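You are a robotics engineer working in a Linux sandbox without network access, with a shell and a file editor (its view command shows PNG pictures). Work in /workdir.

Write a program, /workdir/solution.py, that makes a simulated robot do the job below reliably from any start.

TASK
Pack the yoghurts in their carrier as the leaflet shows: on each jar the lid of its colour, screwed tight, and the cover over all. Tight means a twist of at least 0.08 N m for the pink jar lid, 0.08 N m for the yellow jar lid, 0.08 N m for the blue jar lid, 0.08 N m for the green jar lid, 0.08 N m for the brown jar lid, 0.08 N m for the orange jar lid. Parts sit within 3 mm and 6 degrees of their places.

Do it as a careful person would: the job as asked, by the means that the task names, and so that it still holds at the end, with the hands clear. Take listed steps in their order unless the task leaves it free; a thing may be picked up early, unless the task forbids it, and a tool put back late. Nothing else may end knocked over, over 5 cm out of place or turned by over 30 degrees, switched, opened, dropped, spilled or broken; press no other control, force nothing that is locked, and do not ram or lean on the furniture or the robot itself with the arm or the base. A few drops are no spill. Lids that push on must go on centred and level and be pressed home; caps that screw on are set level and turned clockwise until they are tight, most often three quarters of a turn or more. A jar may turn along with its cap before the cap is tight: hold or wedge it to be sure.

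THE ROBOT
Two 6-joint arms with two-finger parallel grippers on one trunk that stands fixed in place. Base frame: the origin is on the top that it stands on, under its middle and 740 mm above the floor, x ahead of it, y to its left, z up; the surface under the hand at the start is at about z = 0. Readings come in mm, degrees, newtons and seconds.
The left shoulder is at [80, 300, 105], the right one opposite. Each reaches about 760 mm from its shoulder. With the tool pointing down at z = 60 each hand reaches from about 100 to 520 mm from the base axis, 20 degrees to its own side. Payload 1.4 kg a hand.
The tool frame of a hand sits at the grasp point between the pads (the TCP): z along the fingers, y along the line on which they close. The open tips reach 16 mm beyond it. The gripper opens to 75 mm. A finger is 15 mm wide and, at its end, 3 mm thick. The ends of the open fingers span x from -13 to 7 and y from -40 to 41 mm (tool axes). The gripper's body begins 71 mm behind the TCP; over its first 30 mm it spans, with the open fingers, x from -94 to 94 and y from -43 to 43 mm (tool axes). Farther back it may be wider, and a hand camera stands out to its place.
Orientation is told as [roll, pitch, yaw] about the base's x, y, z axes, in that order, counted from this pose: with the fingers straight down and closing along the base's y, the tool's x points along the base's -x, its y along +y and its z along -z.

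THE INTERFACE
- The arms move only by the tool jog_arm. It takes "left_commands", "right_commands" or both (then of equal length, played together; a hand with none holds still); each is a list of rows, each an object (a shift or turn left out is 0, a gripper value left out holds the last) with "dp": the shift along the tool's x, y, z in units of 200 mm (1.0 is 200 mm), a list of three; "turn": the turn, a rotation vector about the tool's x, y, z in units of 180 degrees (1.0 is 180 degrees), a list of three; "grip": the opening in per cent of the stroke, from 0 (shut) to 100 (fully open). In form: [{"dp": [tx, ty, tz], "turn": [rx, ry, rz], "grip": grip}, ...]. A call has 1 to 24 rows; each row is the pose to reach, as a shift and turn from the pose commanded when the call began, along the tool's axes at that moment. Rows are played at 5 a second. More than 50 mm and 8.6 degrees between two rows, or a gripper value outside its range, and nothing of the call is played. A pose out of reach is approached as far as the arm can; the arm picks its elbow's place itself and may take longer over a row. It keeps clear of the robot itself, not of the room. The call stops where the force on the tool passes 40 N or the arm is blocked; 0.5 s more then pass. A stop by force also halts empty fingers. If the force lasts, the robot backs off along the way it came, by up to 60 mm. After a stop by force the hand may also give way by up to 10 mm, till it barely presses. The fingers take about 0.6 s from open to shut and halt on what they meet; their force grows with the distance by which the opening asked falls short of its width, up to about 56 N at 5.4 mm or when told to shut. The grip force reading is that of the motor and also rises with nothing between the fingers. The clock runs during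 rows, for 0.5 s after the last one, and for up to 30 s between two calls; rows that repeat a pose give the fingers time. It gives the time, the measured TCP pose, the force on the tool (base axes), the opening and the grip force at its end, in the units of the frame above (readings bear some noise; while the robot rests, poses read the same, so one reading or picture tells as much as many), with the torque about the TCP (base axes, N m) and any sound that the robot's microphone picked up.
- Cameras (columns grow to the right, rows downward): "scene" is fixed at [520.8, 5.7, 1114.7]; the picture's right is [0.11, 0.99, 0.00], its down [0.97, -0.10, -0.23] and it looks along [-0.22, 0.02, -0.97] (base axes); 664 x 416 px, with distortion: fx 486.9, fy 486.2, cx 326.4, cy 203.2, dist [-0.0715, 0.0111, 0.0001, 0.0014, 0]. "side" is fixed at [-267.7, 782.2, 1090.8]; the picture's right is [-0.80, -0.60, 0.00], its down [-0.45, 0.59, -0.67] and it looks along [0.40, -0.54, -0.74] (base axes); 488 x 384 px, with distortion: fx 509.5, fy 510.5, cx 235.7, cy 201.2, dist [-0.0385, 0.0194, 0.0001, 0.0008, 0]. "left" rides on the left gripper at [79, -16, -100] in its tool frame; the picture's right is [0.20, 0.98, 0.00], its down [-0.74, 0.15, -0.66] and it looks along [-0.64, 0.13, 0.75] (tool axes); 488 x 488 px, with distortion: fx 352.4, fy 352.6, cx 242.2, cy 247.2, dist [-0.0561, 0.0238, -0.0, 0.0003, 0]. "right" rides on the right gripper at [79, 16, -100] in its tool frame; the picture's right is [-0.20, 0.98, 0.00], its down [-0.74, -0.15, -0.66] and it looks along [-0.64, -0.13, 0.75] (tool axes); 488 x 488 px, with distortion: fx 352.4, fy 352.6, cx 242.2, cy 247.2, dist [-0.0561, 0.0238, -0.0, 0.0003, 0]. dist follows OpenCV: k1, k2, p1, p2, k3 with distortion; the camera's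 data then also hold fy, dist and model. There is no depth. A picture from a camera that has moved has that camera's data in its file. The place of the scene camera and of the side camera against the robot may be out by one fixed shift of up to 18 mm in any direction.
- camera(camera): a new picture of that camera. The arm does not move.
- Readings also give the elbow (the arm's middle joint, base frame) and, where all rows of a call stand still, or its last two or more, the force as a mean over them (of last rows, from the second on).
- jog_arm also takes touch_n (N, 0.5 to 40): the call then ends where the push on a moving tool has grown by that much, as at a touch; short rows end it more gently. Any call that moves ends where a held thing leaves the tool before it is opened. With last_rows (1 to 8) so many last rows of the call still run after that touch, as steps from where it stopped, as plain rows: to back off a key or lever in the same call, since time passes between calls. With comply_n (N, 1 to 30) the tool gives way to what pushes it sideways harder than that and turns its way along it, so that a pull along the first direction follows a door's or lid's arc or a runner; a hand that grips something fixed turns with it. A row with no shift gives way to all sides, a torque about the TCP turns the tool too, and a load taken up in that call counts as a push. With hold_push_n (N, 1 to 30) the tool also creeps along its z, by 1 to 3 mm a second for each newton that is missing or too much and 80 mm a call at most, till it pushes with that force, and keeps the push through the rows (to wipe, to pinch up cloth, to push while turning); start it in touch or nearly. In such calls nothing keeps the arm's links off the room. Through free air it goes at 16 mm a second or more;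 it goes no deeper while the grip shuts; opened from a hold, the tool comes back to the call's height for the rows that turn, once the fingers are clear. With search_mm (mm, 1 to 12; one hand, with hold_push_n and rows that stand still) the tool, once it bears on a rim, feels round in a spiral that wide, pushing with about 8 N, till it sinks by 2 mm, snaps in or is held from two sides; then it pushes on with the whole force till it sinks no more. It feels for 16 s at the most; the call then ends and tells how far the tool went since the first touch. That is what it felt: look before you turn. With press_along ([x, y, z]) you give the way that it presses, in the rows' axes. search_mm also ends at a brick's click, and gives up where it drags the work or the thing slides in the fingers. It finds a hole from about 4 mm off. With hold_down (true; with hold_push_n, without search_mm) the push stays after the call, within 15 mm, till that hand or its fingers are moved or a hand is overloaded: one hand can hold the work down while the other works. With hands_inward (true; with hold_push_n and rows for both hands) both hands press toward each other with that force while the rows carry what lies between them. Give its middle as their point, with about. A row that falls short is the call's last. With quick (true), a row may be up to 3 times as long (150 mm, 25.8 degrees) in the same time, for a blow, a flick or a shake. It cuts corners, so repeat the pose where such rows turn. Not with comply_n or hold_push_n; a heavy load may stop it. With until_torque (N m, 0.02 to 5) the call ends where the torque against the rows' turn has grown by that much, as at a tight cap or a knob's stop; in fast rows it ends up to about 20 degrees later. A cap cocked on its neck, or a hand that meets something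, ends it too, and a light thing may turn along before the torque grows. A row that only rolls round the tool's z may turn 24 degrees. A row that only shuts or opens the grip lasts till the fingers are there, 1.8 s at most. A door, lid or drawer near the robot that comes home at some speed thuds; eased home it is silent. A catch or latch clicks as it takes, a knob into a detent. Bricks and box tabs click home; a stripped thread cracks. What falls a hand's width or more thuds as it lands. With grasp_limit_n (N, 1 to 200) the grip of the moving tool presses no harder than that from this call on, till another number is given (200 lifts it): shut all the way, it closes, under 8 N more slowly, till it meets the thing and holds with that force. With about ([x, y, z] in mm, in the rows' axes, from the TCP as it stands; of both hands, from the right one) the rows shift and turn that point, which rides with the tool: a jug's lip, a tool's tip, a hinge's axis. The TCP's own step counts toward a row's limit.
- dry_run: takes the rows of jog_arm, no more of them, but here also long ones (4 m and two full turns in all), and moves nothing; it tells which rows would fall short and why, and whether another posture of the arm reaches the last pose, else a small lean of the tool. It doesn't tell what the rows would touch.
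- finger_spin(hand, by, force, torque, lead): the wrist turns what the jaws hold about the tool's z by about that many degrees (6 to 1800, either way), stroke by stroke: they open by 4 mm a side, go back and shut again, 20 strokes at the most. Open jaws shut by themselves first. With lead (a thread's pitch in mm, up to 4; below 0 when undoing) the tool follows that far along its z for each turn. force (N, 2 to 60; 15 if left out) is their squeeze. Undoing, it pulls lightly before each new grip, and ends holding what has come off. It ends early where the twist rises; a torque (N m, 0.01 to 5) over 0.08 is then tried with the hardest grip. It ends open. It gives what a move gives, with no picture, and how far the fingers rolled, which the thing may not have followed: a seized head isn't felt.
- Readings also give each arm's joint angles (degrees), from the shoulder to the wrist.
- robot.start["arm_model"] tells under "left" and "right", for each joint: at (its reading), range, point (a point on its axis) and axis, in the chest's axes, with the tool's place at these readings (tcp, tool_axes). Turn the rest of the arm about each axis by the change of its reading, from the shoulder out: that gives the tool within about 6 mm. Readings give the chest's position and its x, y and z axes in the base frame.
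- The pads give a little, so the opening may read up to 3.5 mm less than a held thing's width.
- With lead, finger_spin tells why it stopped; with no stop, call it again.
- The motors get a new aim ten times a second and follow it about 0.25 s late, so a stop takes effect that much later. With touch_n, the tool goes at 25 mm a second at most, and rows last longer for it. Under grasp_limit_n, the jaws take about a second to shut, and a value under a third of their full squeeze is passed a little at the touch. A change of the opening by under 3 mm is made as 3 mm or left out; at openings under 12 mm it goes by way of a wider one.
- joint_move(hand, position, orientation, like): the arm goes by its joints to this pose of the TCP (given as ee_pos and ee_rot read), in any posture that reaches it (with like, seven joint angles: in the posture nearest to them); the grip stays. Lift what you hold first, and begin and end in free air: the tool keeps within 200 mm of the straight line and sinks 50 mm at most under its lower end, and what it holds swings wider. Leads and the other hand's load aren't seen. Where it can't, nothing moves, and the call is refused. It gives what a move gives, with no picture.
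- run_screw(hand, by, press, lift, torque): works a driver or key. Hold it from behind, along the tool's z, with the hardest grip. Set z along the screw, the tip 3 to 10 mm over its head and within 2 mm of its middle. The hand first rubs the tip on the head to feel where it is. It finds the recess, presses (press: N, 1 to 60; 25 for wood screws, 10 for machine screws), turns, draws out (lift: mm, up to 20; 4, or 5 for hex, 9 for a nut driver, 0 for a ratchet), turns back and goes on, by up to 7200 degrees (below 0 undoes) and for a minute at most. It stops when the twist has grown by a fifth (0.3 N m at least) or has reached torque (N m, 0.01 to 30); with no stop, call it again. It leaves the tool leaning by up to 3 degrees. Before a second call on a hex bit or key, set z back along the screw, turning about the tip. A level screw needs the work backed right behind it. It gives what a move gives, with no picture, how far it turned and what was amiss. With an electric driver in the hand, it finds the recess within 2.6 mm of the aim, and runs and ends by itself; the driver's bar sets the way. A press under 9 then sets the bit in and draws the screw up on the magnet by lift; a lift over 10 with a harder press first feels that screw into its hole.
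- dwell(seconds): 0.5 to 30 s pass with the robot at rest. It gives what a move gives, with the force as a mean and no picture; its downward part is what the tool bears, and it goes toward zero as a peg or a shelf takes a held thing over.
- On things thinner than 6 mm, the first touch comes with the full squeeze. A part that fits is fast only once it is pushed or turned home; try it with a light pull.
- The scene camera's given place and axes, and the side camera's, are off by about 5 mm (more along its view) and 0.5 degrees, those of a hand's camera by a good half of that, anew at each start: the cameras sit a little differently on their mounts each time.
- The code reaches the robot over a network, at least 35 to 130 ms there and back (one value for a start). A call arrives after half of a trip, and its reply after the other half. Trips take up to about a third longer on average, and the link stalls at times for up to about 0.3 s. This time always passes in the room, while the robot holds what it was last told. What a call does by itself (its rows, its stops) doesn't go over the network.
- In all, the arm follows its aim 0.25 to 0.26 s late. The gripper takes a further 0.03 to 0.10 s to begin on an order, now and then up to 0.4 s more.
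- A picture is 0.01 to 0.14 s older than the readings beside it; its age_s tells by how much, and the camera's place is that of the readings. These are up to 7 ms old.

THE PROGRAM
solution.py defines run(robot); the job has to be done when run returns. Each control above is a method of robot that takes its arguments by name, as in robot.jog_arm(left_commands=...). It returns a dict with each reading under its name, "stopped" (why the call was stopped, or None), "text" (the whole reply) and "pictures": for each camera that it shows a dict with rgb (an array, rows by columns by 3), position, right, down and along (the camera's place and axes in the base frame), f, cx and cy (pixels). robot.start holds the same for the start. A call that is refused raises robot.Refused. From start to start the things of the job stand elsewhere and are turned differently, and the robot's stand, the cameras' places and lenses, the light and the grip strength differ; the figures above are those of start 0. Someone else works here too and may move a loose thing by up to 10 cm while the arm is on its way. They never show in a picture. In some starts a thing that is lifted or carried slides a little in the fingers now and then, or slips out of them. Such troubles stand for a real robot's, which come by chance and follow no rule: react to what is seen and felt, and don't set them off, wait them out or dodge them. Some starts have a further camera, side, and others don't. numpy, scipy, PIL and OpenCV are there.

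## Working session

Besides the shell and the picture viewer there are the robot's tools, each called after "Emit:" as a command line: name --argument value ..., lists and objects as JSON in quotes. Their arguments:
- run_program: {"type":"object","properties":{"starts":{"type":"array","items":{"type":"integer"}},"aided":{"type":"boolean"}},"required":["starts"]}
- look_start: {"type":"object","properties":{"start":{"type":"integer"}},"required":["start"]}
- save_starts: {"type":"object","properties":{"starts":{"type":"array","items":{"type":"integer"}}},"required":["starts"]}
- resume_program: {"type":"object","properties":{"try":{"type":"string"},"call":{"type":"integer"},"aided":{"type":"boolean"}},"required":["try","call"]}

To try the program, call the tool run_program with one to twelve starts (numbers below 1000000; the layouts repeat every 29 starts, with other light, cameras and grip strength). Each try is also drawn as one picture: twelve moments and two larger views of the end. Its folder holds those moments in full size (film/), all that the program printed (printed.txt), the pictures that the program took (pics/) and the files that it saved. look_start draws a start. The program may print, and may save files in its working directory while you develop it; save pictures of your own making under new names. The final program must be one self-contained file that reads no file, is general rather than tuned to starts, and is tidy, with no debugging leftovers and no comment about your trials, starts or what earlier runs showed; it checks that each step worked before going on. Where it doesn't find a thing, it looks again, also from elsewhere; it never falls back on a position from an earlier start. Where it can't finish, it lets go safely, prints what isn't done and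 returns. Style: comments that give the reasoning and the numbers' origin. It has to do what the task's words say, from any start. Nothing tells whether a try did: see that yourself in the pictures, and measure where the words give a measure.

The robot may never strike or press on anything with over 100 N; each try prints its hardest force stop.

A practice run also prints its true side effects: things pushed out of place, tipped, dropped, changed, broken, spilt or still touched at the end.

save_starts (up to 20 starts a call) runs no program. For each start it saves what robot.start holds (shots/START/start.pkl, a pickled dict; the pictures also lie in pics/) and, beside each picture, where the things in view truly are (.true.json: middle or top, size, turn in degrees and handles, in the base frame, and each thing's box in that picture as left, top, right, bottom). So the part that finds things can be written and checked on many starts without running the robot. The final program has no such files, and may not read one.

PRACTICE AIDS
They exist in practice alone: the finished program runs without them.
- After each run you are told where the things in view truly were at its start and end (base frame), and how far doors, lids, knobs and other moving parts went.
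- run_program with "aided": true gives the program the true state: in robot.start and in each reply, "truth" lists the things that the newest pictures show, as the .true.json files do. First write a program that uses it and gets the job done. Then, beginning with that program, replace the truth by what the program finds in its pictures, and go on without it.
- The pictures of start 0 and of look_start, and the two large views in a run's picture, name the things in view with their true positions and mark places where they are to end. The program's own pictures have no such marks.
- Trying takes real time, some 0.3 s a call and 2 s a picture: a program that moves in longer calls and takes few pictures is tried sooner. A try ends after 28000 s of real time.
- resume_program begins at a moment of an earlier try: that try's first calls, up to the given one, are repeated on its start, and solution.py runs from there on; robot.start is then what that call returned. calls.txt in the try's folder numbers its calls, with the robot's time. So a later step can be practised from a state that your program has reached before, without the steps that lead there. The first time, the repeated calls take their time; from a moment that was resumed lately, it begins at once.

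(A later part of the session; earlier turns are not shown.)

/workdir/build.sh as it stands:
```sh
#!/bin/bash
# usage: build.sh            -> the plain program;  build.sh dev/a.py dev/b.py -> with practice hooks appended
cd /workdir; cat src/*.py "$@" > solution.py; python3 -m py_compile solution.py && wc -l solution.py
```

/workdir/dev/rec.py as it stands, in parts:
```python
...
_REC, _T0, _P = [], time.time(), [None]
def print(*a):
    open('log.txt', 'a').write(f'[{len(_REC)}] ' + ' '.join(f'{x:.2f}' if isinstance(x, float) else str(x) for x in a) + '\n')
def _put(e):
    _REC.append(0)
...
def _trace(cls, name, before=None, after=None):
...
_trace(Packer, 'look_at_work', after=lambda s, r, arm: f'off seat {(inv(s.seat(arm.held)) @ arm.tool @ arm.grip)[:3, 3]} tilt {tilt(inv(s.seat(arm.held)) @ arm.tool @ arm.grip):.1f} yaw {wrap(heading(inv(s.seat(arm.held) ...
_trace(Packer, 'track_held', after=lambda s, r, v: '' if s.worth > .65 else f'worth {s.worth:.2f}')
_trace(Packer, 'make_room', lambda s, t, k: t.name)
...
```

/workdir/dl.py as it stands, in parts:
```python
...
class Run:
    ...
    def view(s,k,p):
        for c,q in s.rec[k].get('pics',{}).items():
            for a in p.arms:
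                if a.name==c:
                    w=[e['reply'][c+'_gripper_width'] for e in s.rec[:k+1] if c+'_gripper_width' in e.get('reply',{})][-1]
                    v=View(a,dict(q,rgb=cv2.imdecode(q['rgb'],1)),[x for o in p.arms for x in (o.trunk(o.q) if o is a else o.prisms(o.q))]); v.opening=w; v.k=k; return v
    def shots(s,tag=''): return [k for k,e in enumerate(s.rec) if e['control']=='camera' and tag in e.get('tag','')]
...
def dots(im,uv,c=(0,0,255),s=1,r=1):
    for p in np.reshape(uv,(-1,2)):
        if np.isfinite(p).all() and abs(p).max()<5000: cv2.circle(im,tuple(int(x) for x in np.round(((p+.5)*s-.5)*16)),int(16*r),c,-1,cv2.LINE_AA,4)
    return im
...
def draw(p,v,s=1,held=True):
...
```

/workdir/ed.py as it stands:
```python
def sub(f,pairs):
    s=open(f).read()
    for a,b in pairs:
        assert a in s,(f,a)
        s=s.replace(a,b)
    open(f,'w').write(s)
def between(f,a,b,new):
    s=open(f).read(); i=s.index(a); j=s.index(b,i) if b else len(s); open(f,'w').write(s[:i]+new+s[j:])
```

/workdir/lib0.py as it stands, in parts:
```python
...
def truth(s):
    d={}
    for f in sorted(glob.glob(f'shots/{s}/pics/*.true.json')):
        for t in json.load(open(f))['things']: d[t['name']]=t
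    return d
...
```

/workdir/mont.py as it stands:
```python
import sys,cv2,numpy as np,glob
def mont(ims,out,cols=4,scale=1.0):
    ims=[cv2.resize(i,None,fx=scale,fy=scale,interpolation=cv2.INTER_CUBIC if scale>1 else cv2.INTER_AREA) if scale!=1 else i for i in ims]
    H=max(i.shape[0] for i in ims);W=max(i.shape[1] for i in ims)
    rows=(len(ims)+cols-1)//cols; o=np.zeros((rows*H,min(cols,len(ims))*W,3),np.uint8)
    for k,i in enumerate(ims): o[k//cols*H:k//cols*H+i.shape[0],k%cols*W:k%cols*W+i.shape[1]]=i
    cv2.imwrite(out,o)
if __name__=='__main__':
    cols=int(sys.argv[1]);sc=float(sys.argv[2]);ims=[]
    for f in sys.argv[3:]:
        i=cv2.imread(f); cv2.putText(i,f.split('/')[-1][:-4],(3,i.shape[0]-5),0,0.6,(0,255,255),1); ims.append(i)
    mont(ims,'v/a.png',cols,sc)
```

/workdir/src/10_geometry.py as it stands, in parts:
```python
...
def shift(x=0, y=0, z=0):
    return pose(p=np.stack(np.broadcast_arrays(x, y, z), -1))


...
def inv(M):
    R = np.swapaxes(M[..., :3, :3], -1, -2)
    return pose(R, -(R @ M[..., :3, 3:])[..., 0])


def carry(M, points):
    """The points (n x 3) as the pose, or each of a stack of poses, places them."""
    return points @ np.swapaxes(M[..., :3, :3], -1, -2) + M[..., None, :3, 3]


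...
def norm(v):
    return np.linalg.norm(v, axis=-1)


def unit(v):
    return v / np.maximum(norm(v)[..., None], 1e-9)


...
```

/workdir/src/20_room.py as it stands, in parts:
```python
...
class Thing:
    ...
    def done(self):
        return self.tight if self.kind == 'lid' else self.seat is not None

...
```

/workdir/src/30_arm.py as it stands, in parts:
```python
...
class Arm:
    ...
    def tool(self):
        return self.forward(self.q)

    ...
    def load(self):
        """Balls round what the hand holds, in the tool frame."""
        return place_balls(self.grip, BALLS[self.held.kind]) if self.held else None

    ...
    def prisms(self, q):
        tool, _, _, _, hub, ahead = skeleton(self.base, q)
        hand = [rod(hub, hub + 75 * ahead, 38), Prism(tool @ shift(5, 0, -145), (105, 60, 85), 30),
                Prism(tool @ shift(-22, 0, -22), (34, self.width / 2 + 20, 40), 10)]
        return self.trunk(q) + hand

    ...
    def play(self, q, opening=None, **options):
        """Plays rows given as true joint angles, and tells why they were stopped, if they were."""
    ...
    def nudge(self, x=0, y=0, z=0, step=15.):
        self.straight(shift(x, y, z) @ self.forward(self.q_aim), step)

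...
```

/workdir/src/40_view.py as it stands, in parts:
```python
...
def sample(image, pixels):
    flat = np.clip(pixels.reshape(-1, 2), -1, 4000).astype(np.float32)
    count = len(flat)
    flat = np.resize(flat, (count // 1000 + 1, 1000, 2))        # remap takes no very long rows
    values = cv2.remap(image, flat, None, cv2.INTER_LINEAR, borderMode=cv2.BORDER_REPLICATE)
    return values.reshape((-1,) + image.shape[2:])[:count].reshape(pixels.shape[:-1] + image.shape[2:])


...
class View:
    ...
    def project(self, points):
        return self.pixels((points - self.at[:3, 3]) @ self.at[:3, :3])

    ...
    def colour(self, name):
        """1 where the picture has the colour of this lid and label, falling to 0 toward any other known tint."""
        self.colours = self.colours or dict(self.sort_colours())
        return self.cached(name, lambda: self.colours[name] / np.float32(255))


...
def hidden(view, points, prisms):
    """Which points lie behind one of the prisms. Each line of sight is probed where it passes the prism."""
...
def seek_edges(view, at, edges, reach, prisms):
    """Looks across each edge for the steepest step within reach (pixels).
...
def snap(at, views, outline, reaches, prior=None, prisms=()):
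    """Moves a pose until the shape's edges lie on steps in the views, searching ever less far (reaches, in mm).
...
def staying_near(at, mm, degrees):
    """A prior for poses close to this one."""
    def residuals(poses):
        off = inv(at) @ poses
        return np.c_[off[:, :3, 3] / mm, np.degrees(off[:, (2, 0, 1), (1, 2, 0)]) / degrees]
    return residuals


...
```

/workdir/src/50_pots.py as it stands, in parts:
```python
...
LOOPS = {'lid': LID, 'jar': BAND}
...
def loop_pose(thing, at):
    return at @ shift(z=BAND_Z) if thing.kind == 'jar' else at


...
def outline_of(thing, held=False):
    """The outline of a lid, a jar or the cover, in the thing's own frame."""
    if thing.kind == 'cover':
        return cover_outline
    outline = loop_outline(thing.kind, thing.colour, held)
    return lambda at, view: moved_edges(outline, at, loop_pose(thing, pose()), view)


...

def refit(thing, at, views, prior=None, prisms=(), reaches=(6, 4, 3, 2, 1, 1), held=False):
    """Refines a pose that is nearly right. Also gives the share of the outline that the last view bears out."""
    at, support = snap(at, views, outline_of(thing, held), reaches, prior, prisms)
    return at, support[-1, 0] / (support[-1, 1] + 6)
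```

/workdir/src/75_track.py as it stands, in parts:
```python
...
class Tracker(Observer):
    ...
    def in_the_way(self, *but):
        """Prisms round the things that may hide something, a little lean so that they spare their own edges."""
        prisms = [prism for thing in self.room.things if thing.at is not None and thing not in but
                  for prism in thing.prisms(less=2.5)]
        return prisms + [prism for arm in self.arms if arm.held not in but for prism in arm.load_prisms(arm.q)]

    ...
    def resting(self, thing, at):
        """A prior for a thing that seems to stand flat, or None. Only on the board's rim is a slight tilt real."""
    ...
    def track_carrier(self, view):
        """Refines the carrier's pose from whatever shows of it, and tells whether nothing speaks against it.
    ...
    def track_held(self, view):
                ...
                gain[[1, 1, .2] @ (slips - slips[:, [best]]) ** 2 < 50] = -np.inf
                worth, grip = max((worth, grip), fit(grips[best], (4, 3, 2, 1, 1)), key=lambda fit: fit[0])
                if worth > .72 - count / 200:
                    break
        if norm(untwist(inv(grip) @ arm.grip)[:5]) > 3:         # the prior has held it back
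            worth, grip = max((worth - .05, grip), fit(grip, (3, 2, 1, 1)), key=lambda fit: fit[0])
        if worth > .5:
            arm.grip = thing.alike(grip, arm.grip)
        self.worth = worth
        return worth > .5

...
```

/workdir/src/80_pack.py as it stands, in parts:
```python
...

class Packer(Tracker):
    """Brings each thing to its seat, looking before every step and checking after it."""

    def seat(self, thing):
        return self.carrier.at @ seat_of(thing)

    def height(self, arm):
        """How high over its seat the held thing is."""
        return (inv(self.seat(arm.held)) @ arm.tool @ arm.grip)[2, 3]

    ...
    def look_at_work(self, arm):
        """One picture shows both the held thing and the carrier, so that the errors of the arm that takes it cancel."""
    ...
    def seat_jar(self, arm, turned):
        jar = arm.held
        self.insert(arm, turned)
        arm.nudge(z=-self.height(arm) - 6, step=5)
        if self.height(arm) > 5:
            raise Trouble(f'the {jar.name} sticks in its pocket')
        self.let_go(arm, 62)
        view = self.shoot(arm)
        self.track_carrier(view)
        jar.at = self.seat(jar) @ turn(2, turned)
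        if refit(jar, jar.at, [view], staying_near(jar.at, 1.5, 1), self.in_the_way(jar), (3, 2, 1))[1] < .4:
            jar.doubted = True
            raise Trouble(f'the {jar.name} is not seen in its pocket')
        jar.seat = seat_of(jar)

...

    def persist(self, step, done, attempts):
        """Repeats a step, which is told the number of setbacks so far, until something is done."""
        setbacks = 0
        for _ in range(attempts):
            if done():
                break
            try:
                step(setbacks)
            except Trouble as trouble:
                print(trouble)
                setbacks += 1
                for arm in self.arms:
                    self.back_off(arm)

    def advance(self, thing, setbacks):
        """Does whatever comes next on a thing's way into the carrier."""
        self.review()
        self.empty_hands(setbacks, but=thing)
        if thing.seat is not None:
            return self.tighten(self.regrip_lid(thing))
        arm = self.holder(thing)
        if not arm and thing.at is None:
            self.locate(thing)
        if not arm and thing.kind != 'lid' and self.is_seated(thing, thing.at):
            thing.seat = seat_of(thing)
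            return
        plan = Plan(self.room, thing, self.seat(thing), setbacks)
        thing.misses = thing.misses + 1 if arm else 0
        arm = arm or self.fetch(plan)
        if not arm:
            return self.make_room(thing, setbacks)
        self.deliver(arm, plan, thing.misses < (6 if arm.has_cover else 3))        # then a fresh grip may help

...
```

```bash
cd /workdir; python3 - <<'E'
from ed import *
sub('src/80_pack.py',[("""        arm.nudge(z=-self.height(arm) - 6, step=5)
        if self.height(arm) > 5:
""","""        arm.nudge(z=-self.height(arm) - 6, step=5)
        if self.height(arm) > 5:                # it may have slid down in the fingers
            self.look_at_work(arm)
        if self.height(arm) > 5:
""")])
E
cat > b20.py <<'E'
from dl import *
ims=[]
for name,k,n in (('016_start11',129,'blue jar'),('016_start14',322,'yellow lid'),('016_start15',197,'pink jar'),('016_start15',410,'brown jar'),('016_start2',121,'yellow jar'),('016_start2',242,'brown jar'),('016_start11',288,'brown jar'),('016_start14',124,'yellow jar')):
    r=Run(name); k=[j for j in r.shots() if j<=k][-1]; p=r.at(k); t=p.by[n]; v=p.view
    if 'seat_jar' in r.rec[k]['tag']:
        p.track_carrier(v); t.at=p.seat(t); at,share=refit(t,t.at,[v],staying_near(t.at,1.5,1),p.in_the_way(t),(3,2,1))
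    else:
        prev=[r.view(j,r.at(j)) for j in r.shots() if j<k][-2:]
        at,share=refit(t,t.at,prev+[v],p.resting(t,t.at),p.in_the_way(t))
    print(name,k,n,r.rec[k]['tag'],'share',round(share,2),'moved',(at-t.at)[:3,3].round(1))
    im=draw(p,v,1.5)
    for e in outline_of(t)(at,v):
        if len(e.points): dots(im,v.project(carry(at,e.points)),(0,255,0),1.5,.8)
    c=v.project(at[None,:3,3])[0]*1.5; x,y=np.clip(c-180,0,732-360).astype(int); ims.append(im[y:y+360,x:x+360])
mont(ims,'m220.png',4)
E
python3 b20.py
```

```text
016_start11 129 blue jar /pack/fetch/take share 0.24 moved [-3.4 -1.2  1.3]
016_start14 322 yellow lid /pack/fetch/take share 0.35 moved [1.3 1.2 0.5]
016_start15 197 pink jar /pack/fetch/take share 0.14 moved [-0.4 -0.6 -0.2]
016_start15 410 brown jar /pack/fetch/take share 0.0 moved [ 0.5 -0.2 -0.4]
016_start2 121 yellow jar /pack/fetch/take share 0.3 moved [1.3 0.7 0.2]
016_start2 242 brown jar /pack/fetch/take share 0.0 moved [ 0.1 -0.7 -0.2]
016_start11 288 brown jar /pack/seat_jar share 0.0 moved [ 0. -0. -0.]
016_start14 124 yellow jar /pack/seat_jar share 0.0 moved [0. 0. 0.]
```

View /workdir/m220.png

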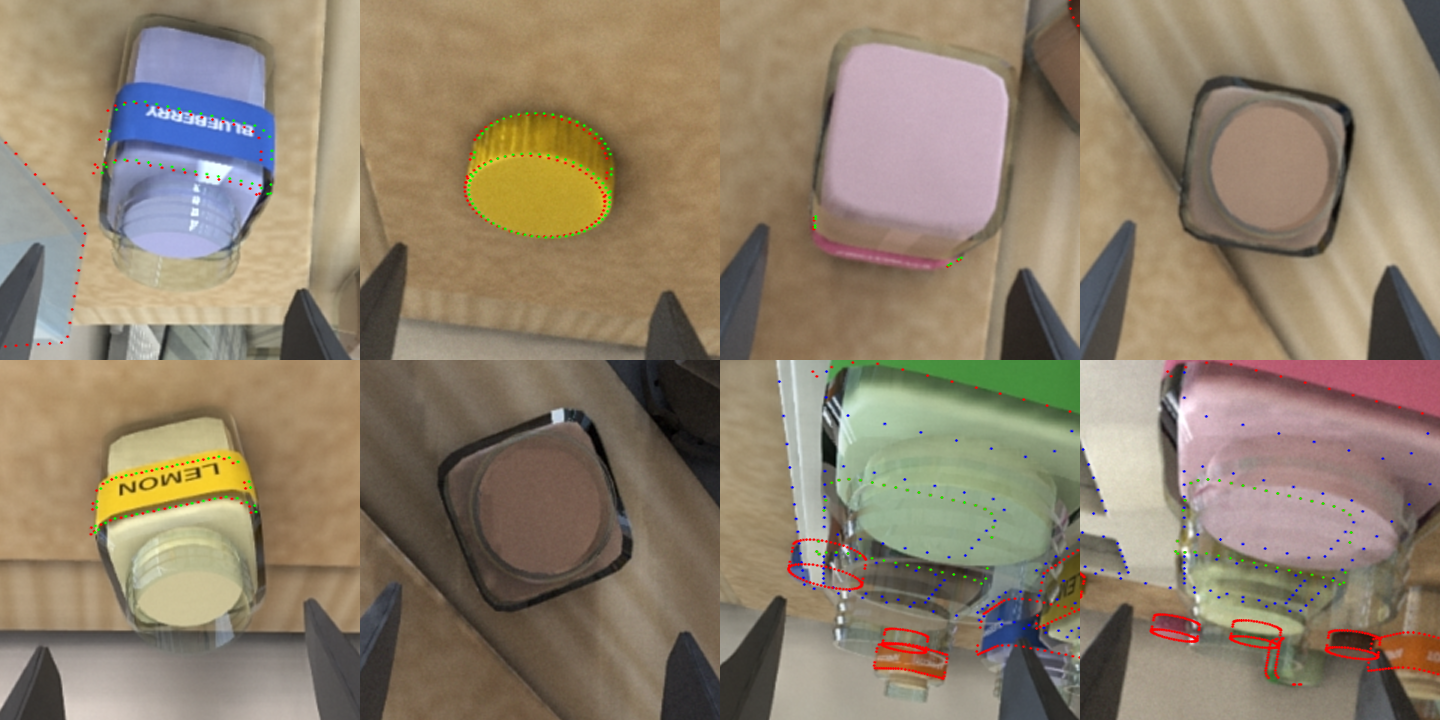

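```bash
cd /workdir; cat > b21.py <<'E'
from dl import *
for name in ('016_start14','016_start2','016_start4','016_start11','016_start15','016_start19','016_start25','016_start28'):
    r=Run(name); acc={}
    for k in r.shots('take')[::2]:
        p=r.at(k); v=p.view
        for t in p.room.things:
            if t.kind not in LOOPS or t.at is None or norm(t.at[:3,3]-v.at[:3,3])>230: continue
            at=loop_pose(t,t.at); L=LOOPS[t.kind]; P=carry(at,L.points); way=unit(carry(inv(at),v.at[None,:3,3])-L.points)
            ok=((way*unit(L.areas)).sum(1)>.4)&(sample(v.free,v.project(P))>.9)&~hidden(v,P,p.in_the_way(t))
            if ok.sum()>10:
                px=v.project(P[ok]); acc.setdefault(t.colour,[]).append((*np.median(sample(v.tint,px),0),np.median(sample(v.colour(t.colour),px))))
    print(name,' | '.join(f"{c} {np.round(a[int(np.argmin(np.array(a)[:,2]))],2)}" for c,a in acc.items()))
E
python3 b21.py
```

```text
016_start14 yellow [ 0.18 -1.3   1.  ] | blue [-0.35  0.46  0.92] | green [-0.45 -0.34  0.58] | pink [0.6  0.21 1.  ] | brown [ 0.34 -0.25  0.9 ] | orange [ 0.61 -0.87  1.  ]
016_start2 yellow [ 0.17 -1.29  1.  ] | blue [-0.42  0.61  1.  ] | green [-0.63 -0.63  1.  ] | brown [ 0.33 -0.22  0.91] | orange [ 0.57 -0.82  1.  ] | pink [0.63 0.32 1.  ]
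016_start4 pink [0.59 0.34 1.  ] | yellow [ 0.23 -1.11  0.89] | green [-0.57 -0.64  1.  ] | blue [-0.37  0.64  1.  ] | brown [ 0.14 -0.2   0.  ] | orange [ 0.56 -1.    1.  ]
016_start11 pink [0.53 0.35 0.97] | yellow [ 0.15 -1.24  1.  ] | blue [-0.09  0.35  0.37] | green [-0.65 -0.68  1.  ] | brown [ 0.16 -0.12  0.  ]
016_start15 pink [0.55 0.39 0.95] | brown [ 0.25 -0.15  0.48] | yellow [ 0.15 -1.1   1.  ] | green [-0.56 -0.64  1.  ] | blue [-0.37  0.58  1.  ] | orange [ 0.55 -0.65  0.88]
016_start19 pink [0.51 0.41 0.86] | yellow [ 0.18 -1.34  1.  ] | blue [-0.38  0.62  1.  ] | green [-0.64 -0.62  1.  ] | brown [ 0.31 -0.22  0.63] | orange [ 0.61 -1.03  1.  ]
016_start25 pink [0.43 0.29 0.89] | blue [-0.46  0.67  1.  ] | yellow [ 0.18 -1.46  1.  ] | green [-0.2  -0.26  0.19] | orange [ 0.65 -1.01  1.  ] | brown [ 0.4  -0.27  1.  ]
016_start28 pink [0.59 0.37 1.  ] | yellow [ 0.21 -1.47  1.  ] | blue [-0.35  0.57  1.  ] | green [-0.72 -0.73  1.  ] | brown [ 0.47 -0.39  0.52] | orange [ 0.64 -1.08  0.99]
```

```bash
cd /workdir; cat > b22.py <<'E'
from dl import *
for name,k,n in (('016_start11',129,'blue jar'),('016_start14',322,'yellow lid'),('016_start2',121,'yellow jar')):
    r=Run(name); k=[j for j in r.shots() if j<=k][-1]; p=r.at(k); t=p.by[n]; v=p.view
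    prev=[r.view(j,r.at(j)) for j in r.shots() if j<k][-1:]
    for views in (prev+[v],[v]):
      for reaches in ((6,4,3,2,1,1),(9,6,4,3,2,1,1)):
        at,s=snap(t.at,views,outline_of(t),reaches,p.resting(t,t.at),p.in_the_way(t))
        print(name,k,len(views),reaches,s.round().tolist(),(at-t.at)[:3,3].round(1))
    for e in outline_of(t)(at,v):
        P=carry(at,e.points)
        print('   ',len(P),hidden(v,P,[]).sum(),[ (th.name,hidden(v,P,th.prisms(less=2.5)).sum()) for th in p.room.things if th is not t and th.at is not None and hidden(v,P,th.prisms(less=2.5)).sum()>hidden(v,P,[]).sum()], seek_edges(v,at,e,3,[])[3].mean())
E
python3 b22.py
```

```text
016_start11 129 2 (6, 4, 3, 2, 1, 1) [[55.0, 59.0], [11.0, 40.0]] [-3.4 -1.2  1.3]
016_start11 129 2 (9, 6, 4, 3, 2, 1, 1) [[57.0, 59.0], [29.0, 40.0]] [-4.6 -5.2 -2. ]
016_start11 129 1 (6, 4, 3, 2, 1, 1) [[11.0, 40.0]] [-1.2 -0.  -2.7]
016_start11 129 1 (9, 6, 4, 3, 2, 1, 1) [[30.0, 40.0]] [-4.2 -4.1 -3.2]
    16 0 [] 0.875
    16 0 [] 1.0
    8 0 [] 0.75
016_start14 322 2 (6, 4, 3, 2, 1, 1) [[33.0, 71.0], [25.0, 72.0]] [1.3 1.1 0.5]
016_start14 322 2 (9, 6, 4, 3, 2, 1, 1) [[37.0, 71.0], [40.0, 72.0]] [ 1.8 -2.  -1.1]
016_start14 322 1 (6, 4, 3, 2, 1, 1) [[58.0, 72.0]] [1.7 0.6 0.3]
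016_start14 322 1 (9, 6, 4, 3, 2, 1, 1) [[58.0, 72.0]] [1.5 1.5 0.8]
    33 0 [] 1.0
    23 0 [] 1.0
    23 0 [] 1.0
    8 0 [] 1.0
016_start2 121 2 (6, 4, 3, 2, 1, 1) [[54.0, 57.0], [13.0, 38.0]] [1.3 0.7 0.2]
016_start2 121 2 (9, 6, 4, 3, 2, 1, 1) [[59.0, 60.0], [37.0, 38.0]] [ 1.6  2.2 -0.8]
016_start2 121 1 (6, 4, 3, 2, 1, 1) [[19.0, 38.0]] [0.8 1.9 0.9]
016_start2 121 1 (9, 6, 4, 3, 2, 1, 1) [[36.0, 38.0]] [1.6 2.8 0.3]
    15 0 [] 1.0
    15 0 [] 1.0
    8 0 [] 0.875
```

```bash
cd /workdir; cat > b23.py <<'E'
from dl import *
tn=lambda t:{'jar': f'{t.colour} yoghurt jar', 'lid': f'{t.colour} jar lid', 'cover': 'carrier cover'}[t.kind]
R={}
opts={'std':(6,4,3,2,1,1),'wide':(9,6,4,3,2,1,1),'wide2':(8,6,5,4,3,2,1,1)}
for d in sorted(glob.glob('runs/016_*')):
    r=Run('./'+d); sh=r.shots()
    for i,k in enumerate(sh):
        if not r.rec[k]['tag'].endswith('take') or r.rec[sh[i-1]]['tag'].endswith('take'): continue
        p=r.at(k); v=p.view
        if v.arm.held: continue
        t=min((t for t in p.room.things if t.at is not None and t.kind!='carrier'),key=lambda t:norm(t.at[:3,3]-(v.tool@shift(z=55))[:3,3]))
        T=np.array(p.truth[tn(t)]['centre'])
        if norm(T-t.at[:3,3])>20: continue
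        prev=[r.view(sh[i-1],r.at(sh[i-1]))]
        for n,reaches in opts.items():
            at,share=refit(t,t.at,prev+[v],p.resting(t,t.at),p.in_the_way(t),reaches)
            R.setdefault(n,[]).append((share,norm(at[:3,3]-T),norm((at-t.at)[:3,3]),t.kind=='lid'))
for n,a in R.items():
    a=np.array(a); print(n,len(a),'fail',(a[:,0]<=.45).sum(),'zero',(a[:,0]<.1).sum(),'share',np.percentile(a[:,0],[10,25,50]),'err',np.percentile(a[:,1],[50,90,100]),'lid err',np.percentile(a[a[:,3]>0,1],[50,90,100]),'moved',np.percentile(a[:,2],[50,90,100]))
E
time python3 b23.py
```

```text
std 144 fail 13 zero 7 share [0.63 0.76 0.83] err [ 4.02  6.07 11.11] lid err [ 4.39  6.3  11.11] moved [1.9  3.8  9.76]
wide 144 fail 10 zero 7 share [0.64 0.76 0.83] err [ 4.09  6.09 11.09] lid err [ 4.46  6.34 11.09] moved [1.94 4.02 9.77]
wide2 144 fail 10 zero 7 share [0.68 0.76 0.83] err [ 4.14  6.05 10.95] lid err [ 4.49  6.32 10.95] moved [1.91 4.03 9.77]
real	0m57.799s
user	0m57.640s
sys	0m0.456s
```

Emit:
look_start --start 25

```text
time: 0.0
left_ee_pos: [395.9, 296.5, 118.1]
left_ee_rot: [-0.3, 1.0, 0.0]
left_ft_force: [-0.1, -0.6, 0.3]
left_wrist_torque: [0.01, 0.0, 0.0]
left_gripper_width: 75.1
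left_grasp_force: 0.1
left_joint angles: [0.4, 25.2, 0.0, 75.5, 80.3, 89.7, 0.3]
left_elbow: [191.9, 299.1, 344.0]
right_ee_pos: [397.8, -296.7, 124.5]
right_ee_rot: [0.3, 0.7, 0.0]
right_ft_force: [0.6, 0.6, -0.3]
right_wrist_torque: [0.01, 0.03, 0.01]
right_gripper_width: 75.1
right_grasp_force: 0.0
right_joint angles: [0.4, 25.5, 0.0, 73.6, 81.7, 89.7, 0.4]
right_elbow: [193.0, -299.0, 342.8]
chest position: [0.1, -0.1, 105.1]
chest axes: [[1.0, 0.0, 0.0], [0.0, 1.0, 0.0], [0.0, 0.0, 1.0]]
pictures: runs/017_start25/pics/000_scene.png, runs/017_start25/pics/000_right.png, runs/017_start25/pics/000_left.png, runs/017_start25/pics/000_side.png
```

Emit:
look_start --start 5

```text
time: 0.0
left_ee_pos: [397.0, 296.6, 117.4]
left_ee_rot: [-0.3, 0.7, -0.1]
left_ft_force: [-0.2, -1.0, -0.2]
left_wrist_torque: [-0.01, -0.01, 0.03]
left_gripper_width: 74.9
left_grasp_force: 0.1
left_joint angles: [0.4, 25.1, 0.0, 75.7, 79.9, 89.7, 0.3]
left_elbow: [191.9, 298.8, 343.9]
right_ee_pos: [396.1, -296.6, 122.6]
right_ee_rot: [0.2, 1.6, -0.1]
right_ft_force: [-1.3, 0.5, 0.5]
right_wrist_torque: [0.0, 0.03, 0.03]
right_gripper_width: 74.9
right_grasp_force: 0.1
right_joint angles: [0.4, 25.9, 0.0, 73.6, 82.1, 89.7, 0.5]
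right_elbow: [194.9, -299.2, 342.8]
chest position: [0.2, -0.0, 105.0]
chest axes: [[1.0, 0.0, 0.0], [0.0, 1.0, 0.0], [0.0, 0.0, 1.0]]
pictures: runs/018_start5/pics/000_scene.png, runs/018_start5/pics/000_right.png, runs/018_start5/pics/000_left.png, runs/018_start5/pics/000_side.png
```

```bash
cd /workdir; python3 - <<'E'
from ed import *
sub('src/50_pots.py',[("reaches=(6, 4, 3, 2, 1, 1), held=False","reaches=(8, 6, 5, 4, 3, 2, 1, 1), held=False")])
E
python3 - <<'E'
import json,glob
for s in range(29):
    f=glob.glob(f'/workdir/shots/{s}/**/*scene*.true.json',recursive=True)
    if not f: print(s,'none'); continue
    T=json.load(open(f[0])); T=T if isinstance(T,list) else T.get('things',T)
    c=[t for t in T if t['name']=='yoghurt carrier']
    print(s,[(t['centre'],t['yaw']) for t in c], [k for k in c[0]] if s==0 else '')
E
```

```text
0 [([362.0, 26.0, 30.0], -90.0)] ['name', 'centre', 'size', 'yaw', 'tilt', 'foot_top_z', 'box']
1 [([362.0, 26.0, 30.0], -90.0)] 
2 [([318.0, 24.0, 30.0], -92.0)] 
3 [([368.0, 30.0, 30.0], -92.0)] 
4 [([352.0, 42.0, 30.0], -90.0)] 
5 [([335.0, 59.0, 30.0], -178.0)] 
6 [([347.0, 37.0, 30.0], -86.0)] 
7 [([326.0, 50.0, 30.0], -94.0)] 
8 [([362.0, 26.0, 30.0], -90.0)] 
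9 [([488.0, 96.0, 30.0], -95.0)] 
10 [([362.0, 57.0, 30.0], -90.0)] 
11 [([362.0, 26.0, 30.0], -90.0)] 
12 [([362.0, 26.0, 30.0], -90.0)] 
13 [([362.0, 26.0, 30.0], -90.0)] 
14 [([367.0, 50.0, 30.0], -91.0)] 
15 [([364.0, 28.0, 30.0], -90.0)] 
16 [([362.0, 26.0, 30.0], -90.0)] 
17 [([468.0, 102.0, 29.0], -1.0)] 
18 [([362.0, 26.0, 30.0], -90.0)] 
19 [([352.0, 24.0, 30.0], -91.0)] 
20 [([362.0, 26.0, 30.0], -90.0)] 
21 [([368.0, 54.0, 30.0], -90.0)] 
22 [([362.0, -24.0, 30.0], -90.0)] 
23 [([311.0, 36.0, 30.0], 0.0)] 
24 [([362.0, -24.0, 30.0], -90.0)] 
25 [([411.0, 42.0, 30.0], 86.0)] 
26 [([362.0, 26.0, 30.0], -90.0)] 
27 [([389.0, 69.0, 30.0], 11.0)] 
28 [([370.0, 38.0, 30.0], -90.0)] 
```

View /workdir/runs/017_start25/pics/000_scene.png

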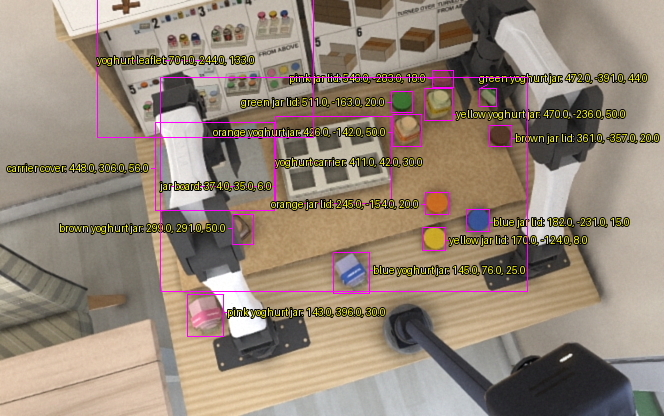

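View /workdir/runs/018_start5/pics/000_scene.png

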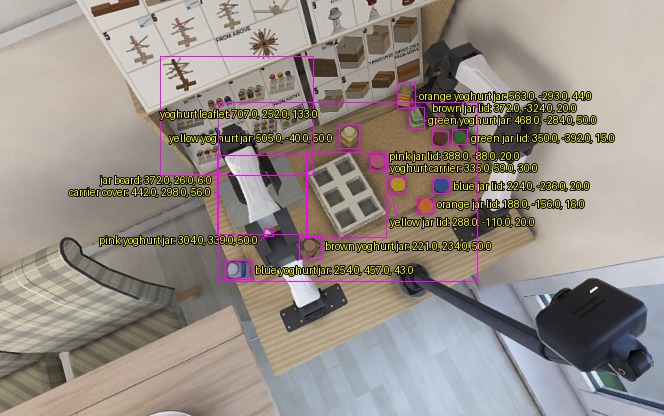

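View /workdir/start0/pics/000_scene.png

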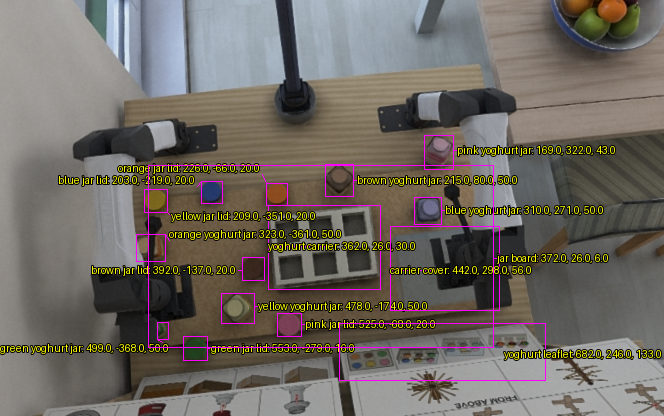

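```bash
cd /workdir; cat > src/00_head.py <<'E'
"""Packs six yoghurt jars into their carrier as the leaflet shows, screws each one's lid on and puts the cover over all.

The arms are soft and truly stand some millimetres and degrees off their readings, and the fixed cameras are too
coarse for pockets with a millimetre of play. So the program goes by the hand cameras alone:

1. It calibrates both arms on the carrier, and looks the table over for the jars, the lids and the cover.
2. For each thing it plans a grasp from which the thing can be packed, if need be by way of stops on the table.
3. It looks again just before it grasps, sees how the thing sits in the fingers, and lines it up with its seat from
   a picture that shows both.
4. It checks each step by the opening, the height reached, the torque or a picture. After a setback it backs off,
   looks for whatever is in doubt, and plans anew.
"""
E
python3 - <<'E'
from ed import *
sub('src/75_track.py',[("        self.worth = worth\n","")])
between('src/80_pack.py','    def persist','    def advance','''    def persist(self, step, done, attempts):
        """Repeats a step, which is told the number of setbacks so far, until something is done."""
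        setbacks = 0
        for _ in range(attempts):
            if not done() and not succeeds(step, setbacks):
                setbacks += 1
                for arm in self.arms:
                    succeeds(self.back_off, arm)

''')
sub('src/80_pack.py',[('''class Packer(Tracker):''','''def succeeds(step, *arguments):
    """A fit to a useless picture can also fail in the arithmetic, and that is a setback like any other."""
    try:
        step(*arguments)
    except (Trouble, ArithmeticError, LookupError, ValueError, cv2.error) as trouble:
        print(trouble)
        return False
    return True


class Packer(Tracker):''')])
sub('dev/rec.py',[("""_trace(Packer, 'track_held', after=lambda s, r, v: '' if s.worth > .65 else f'worth {s.worth:.2f}')""","""_trace(Packer, 'track_held', after=lambda s, r, v: '' if r else 'not seen')"""),
("""def print(*a):
""","""def print(*a):
    if len(a) == 1 and isinstance(a[0], Exception) and not isinstance(a[0], Trouble): a = ('!!!', traceback.format_exc())
""")])
E
cat mock.py; cat mkposes.py
```

```text
"""kinematic mock: vision replaced by belief; checks planner and control flow"""
from dl import *
import json,traceback
class Mock:
    class Refused(Exception): pass
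    def __init__(s,start):
        s.start=start; s.r={k:v for k,v in start.items() if k!='pictures'}; s.n=0; s.rows=0; s.pics=0
        s.cmd={h:pose(Rotation.from_euler('xyz',s.r[h+'_ee_rot'],degrees=True).as_matrix()@DOWN,s.r[h+'_ee_pos']) for h in('left','right')}; s.turned=0
    def out(s,stop=None):
        s.n+=1
        for h,M in s.cmd.items(): s.r[h+'_ee_pos']=M[:3,3].copy(); s.r[h+'_ee_rot']=Rotation.from_matrix(M[:3,:3]@DOWN).as_euler('xyz',degrees=True)
        return dict(s.r,stopped=stop,text='')
    def jog_arm(s,left_commands=None,right_commands=None,**k):
        h='left' if left_commands else 'right'; rows=left_commands or right_commands; assert 1<=len(rows)<=24; M0=s.cmd[h]; last=np.eye(4); s.rows+=len(rows)
        for r in rows:
            D=twist(np.r_[200*np.array(r.get('dp',[0,0,0])),180*np.array(r.get('turn',[0,0,0]))]); d=untwist(inv(last)@D); last=D
            if norm(d[:3])>50 or norm(d[3:])>8.6: raise s.Refused(f'row too long {d}')
            prev=s.cmd[h]; s.cmd[h]=M0@D
            if 'grip' in r: s.r[h+'_gripper_width']=r['grip']*.75 or s.width
            if 'until_torque' in k:
                s.turned+=7.5; s.cmd[h][2,3]=M0[2,3]-.08*len(rows)*.5
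                if s.turned>450: s.cmd[h]=prev; return s.out('torque')
        return s.out()
    def joint_move(s,**k): return s.out()
    def camera(s,camera): s.pics+=1; return dict(pictures={camera:s.start['pictures'][camera]})
def shut(self,arm,thing):
    grasp=inv(thing.at)@arm.tool; self.link.robot.width={'jar':49.9,'lid':47.6,'cover':(16 if abs(grasp[1,1])>.7 else 59)}[thing.kind]+(6 if thing.askew(inv(grasp))>5 else 0); return _shut(self,arm,thing)
_shut=Packer.shut; Packer.shut=shut; Packer.track_cover=lambda s,v,g,*a:g; Mock.dry_run=lambda s,**k:dict(text='')
for n in('track','track_carrier','track_held'): setattr(Packer,n,lambda *a,**k:True)
Packer.notice=lambda *a:None
import dl; dl.mouth_up=lambda *a:.05; dl.refit=lambda t,at,*a,**k:(at,1.); dl.find_pot=lambda t,p,v:(1,t.at); Packer.locate=lambda *a,**k:[]; dl.best_views=lambda v,*a:v; dl.fit_cover=lambda at,*a,**k:(1,at); dl.print=lambda *a:(a[0].startswith('   ') if isinstance(a[0],str) else 0) or LOG.append('' if any(str(a[0])[-9:] in x for x in LOG) else f'[{str(a[0])[-28:]}]')
def layout(n):
    start=pickle.load(open(f'shots/{n}/start.pkl','rb')); T={}
    for f in glob.glob(f'shots/{n}/pics/*.true.json'):
        j=json.load(open(f)); T.update({t['name']:t for t in (j if isinstance(j,list) else j['things'])})
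    p=Packer(Mock(start)); room=p.room; P=lambda t:pose(rot(2,t['yaw']),t['centre'])
    room.board=pose(rot(2,wrap(T['jar board']['yaw'],90)),T['jar board']['centre']) if 'jar board' in T else shift(322,-24,6); room.wall=shift(y=room.board[1,3]-462)
    room.leaflets=[shift(T[k]['centre'][0]-96,T[k]['centre'][1]) if k in T else shift(room.board[0,3]+235,room.board[1,3]+y) for k,y in(('carton leaflet',-220),('yoghurt leaflet',220))]
    known=pickle.load(open('poses.pkl','rb')).get(n%29,{}) if os.path.exists('poses.pkl') else {}
    if 'room' in known: room.board,room.wall,room.leaflets=known['room']; room.wall=room.wall@shift(y=-14*(room.wall[1,3]>-442))
    for t in room.things:
        x=T.get({'jar':f'{t.colour} yoghurt jar','lid':f'{t.colour} jar lid','cover':'carrier cover','carrier':'yoghurt carrier'}[t.kind])
        if t.name in known: t.at=known[t.name]
        elif x:
            t.at=P(x)
            if x['tilt']>4:
                c=np.array(x['centre'])-room.board[:3,3]; az=(0 if c[0]>0 else 180) if abs(c[0])-170>abs(c[1])-400 else 90*np.sign(c[1])
                t.at=pose(rot(2,az)@rot(1,x['tilt']),x['centre'])
    y=heading(p.carrier.at); p.carrier.at=p.carrier.at@turn(2,wrap(y+70,180)-70-y)
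    for a in p.arms: a.landmark=p.carrier.at
    return p
def say(name,f):
    g=getattr(Packer,name)
    def h(self,*a,**k): LOG.append(f(self,*a)); return g(self,*a,**k)
    setattr(Packer,name,h)
LOG=[]
say('take',lambda s,arm,t,g,v:f'{arm.name[0]}{np.degrees(np.arctan2(np.hypot(*g[:2,2]),-g[2,2])):.0f}'+(f'~{t.askew(inv(g)):.0f}' if t.askew(inv(g))>3 else ''))
say('set_down',lambda s,arm,at:f'>({at[0,3]:.0f},{at[1,3]:.0f},t{tilt(at):.0f})')
if __name__=='__main__':
  for n in map(int,sys.argv[1:]):
    p=layout(n); t0=time.time(); p.wake(); out=[]
    for t in (*p.jars.values(),*p.lids.values(),*([p.cover] if hasattr(p,'seat_cover') else [])):
        if t.at is None: out.append(t.name+' ?'); continue
        p.link.robot.turned=0; LOG.clear(); at=t.at; p.pack(t); ok=t.done; out.append((t.colour or 'C')[:2]+':'+''.join(LOG)+('' if ok else f' FAIL {at[:3,3].round()} {tilt(at):.0f}'))
    r=p.link.robot; print(n,' '.join(out),f'| {time.time()-t0:.0f}s',flush=True)
from dl import *
P=pickle.load(open('poses.pkl','rb')) if os.path.exists('poses.pkl') else {}
for d in sys.argv[1:]:
    R=Run('./'+d); n=int(d.split('start')[1])%29
    k=[k for k,e in enumerate(R.rec) if k and 'survey' not in e.get('tag','survey')][0]
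    st=R.rec[k]['state']; P[n]={a:v[0] for a,v in st['things'].items() if v[0] is not None}; P[n]['room']=st['room']
    print(n,k,len(P[n]))
pickle.dump(P,open('poses.pkl','wb'))
```

```bash
cd /workdir; python3 mkposes.py runs/016_start15 runs/016_start19 runs/016_start25 runs/016_start28 >/dev/null; (python3 mock.py 2 11 15 > o1.txt 2>&1 &  python3 mock.py 25 28 0 > o2.txt 2>&1; wait); cat o1.txt o2.txt; ./build.sh dev/rec.py
```

```text
2 pi:l0 ye:r15 bl:r15 gr:r90~15>(328,-292,t90)r60 br:l45>(252,220,t0)l0 or:r15 pi:l40 ye:r20 bl:r50>(265,-192,t0)r20 gr:l30 br:r20 or:r0>(228,-205,t0)r10 C:l24 | 12s
11 pi:l15 ye:r30 bl:l30 gr:r105~32>(252,-255,t90)r60 br:l90>(252,370,t90)l45 or:r0 pi:r50>(228,-42,t0)l20 ye:l20 bl:r20 gr:r30 br:r50>(278,-168,t0)l20 or:r10 C:l30 | 10s
15 pi:l104~28>(252,370,t90)l45 ye:r90~15>(290,-255,t90)r60 bl:l30 gr:r45 br:l45>(252,370,t0)l15 or:r90>(490,-242,t90)r60 pi:l20 ye:l40 bl:r20 gr:r30 br:r20 or:r10 C:l30 | 10s
25 pi:l75~15>(265,195,t90)l45 ye:r45 bl:l105>(265,195,t90)l45 gr:r75>(340,-180,t90)r60 br:l15 or:r15 pi:r40 ye:l20 bl:l40 gr:r30 br:r20 or:r20 C:l30 | 10s
28 pi:l15 ye:r45 bl:r45 gr:r45 br:l15 or:r75~15>(478,-155,t90)r60 pi:l30 ye:l20 bl:l40 gr:r40 br:r20 or:r10>(165,-130,t0)r20 C:l30 | 8s
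0 pi:l15 ye:r15 bl:l30 gr:r45 br:r15 or:r0 pi:r40 ye:r30 bl:r20 gr:r40 br:r20 or:r10 C:l30 | 6s
2717 solution.py
```

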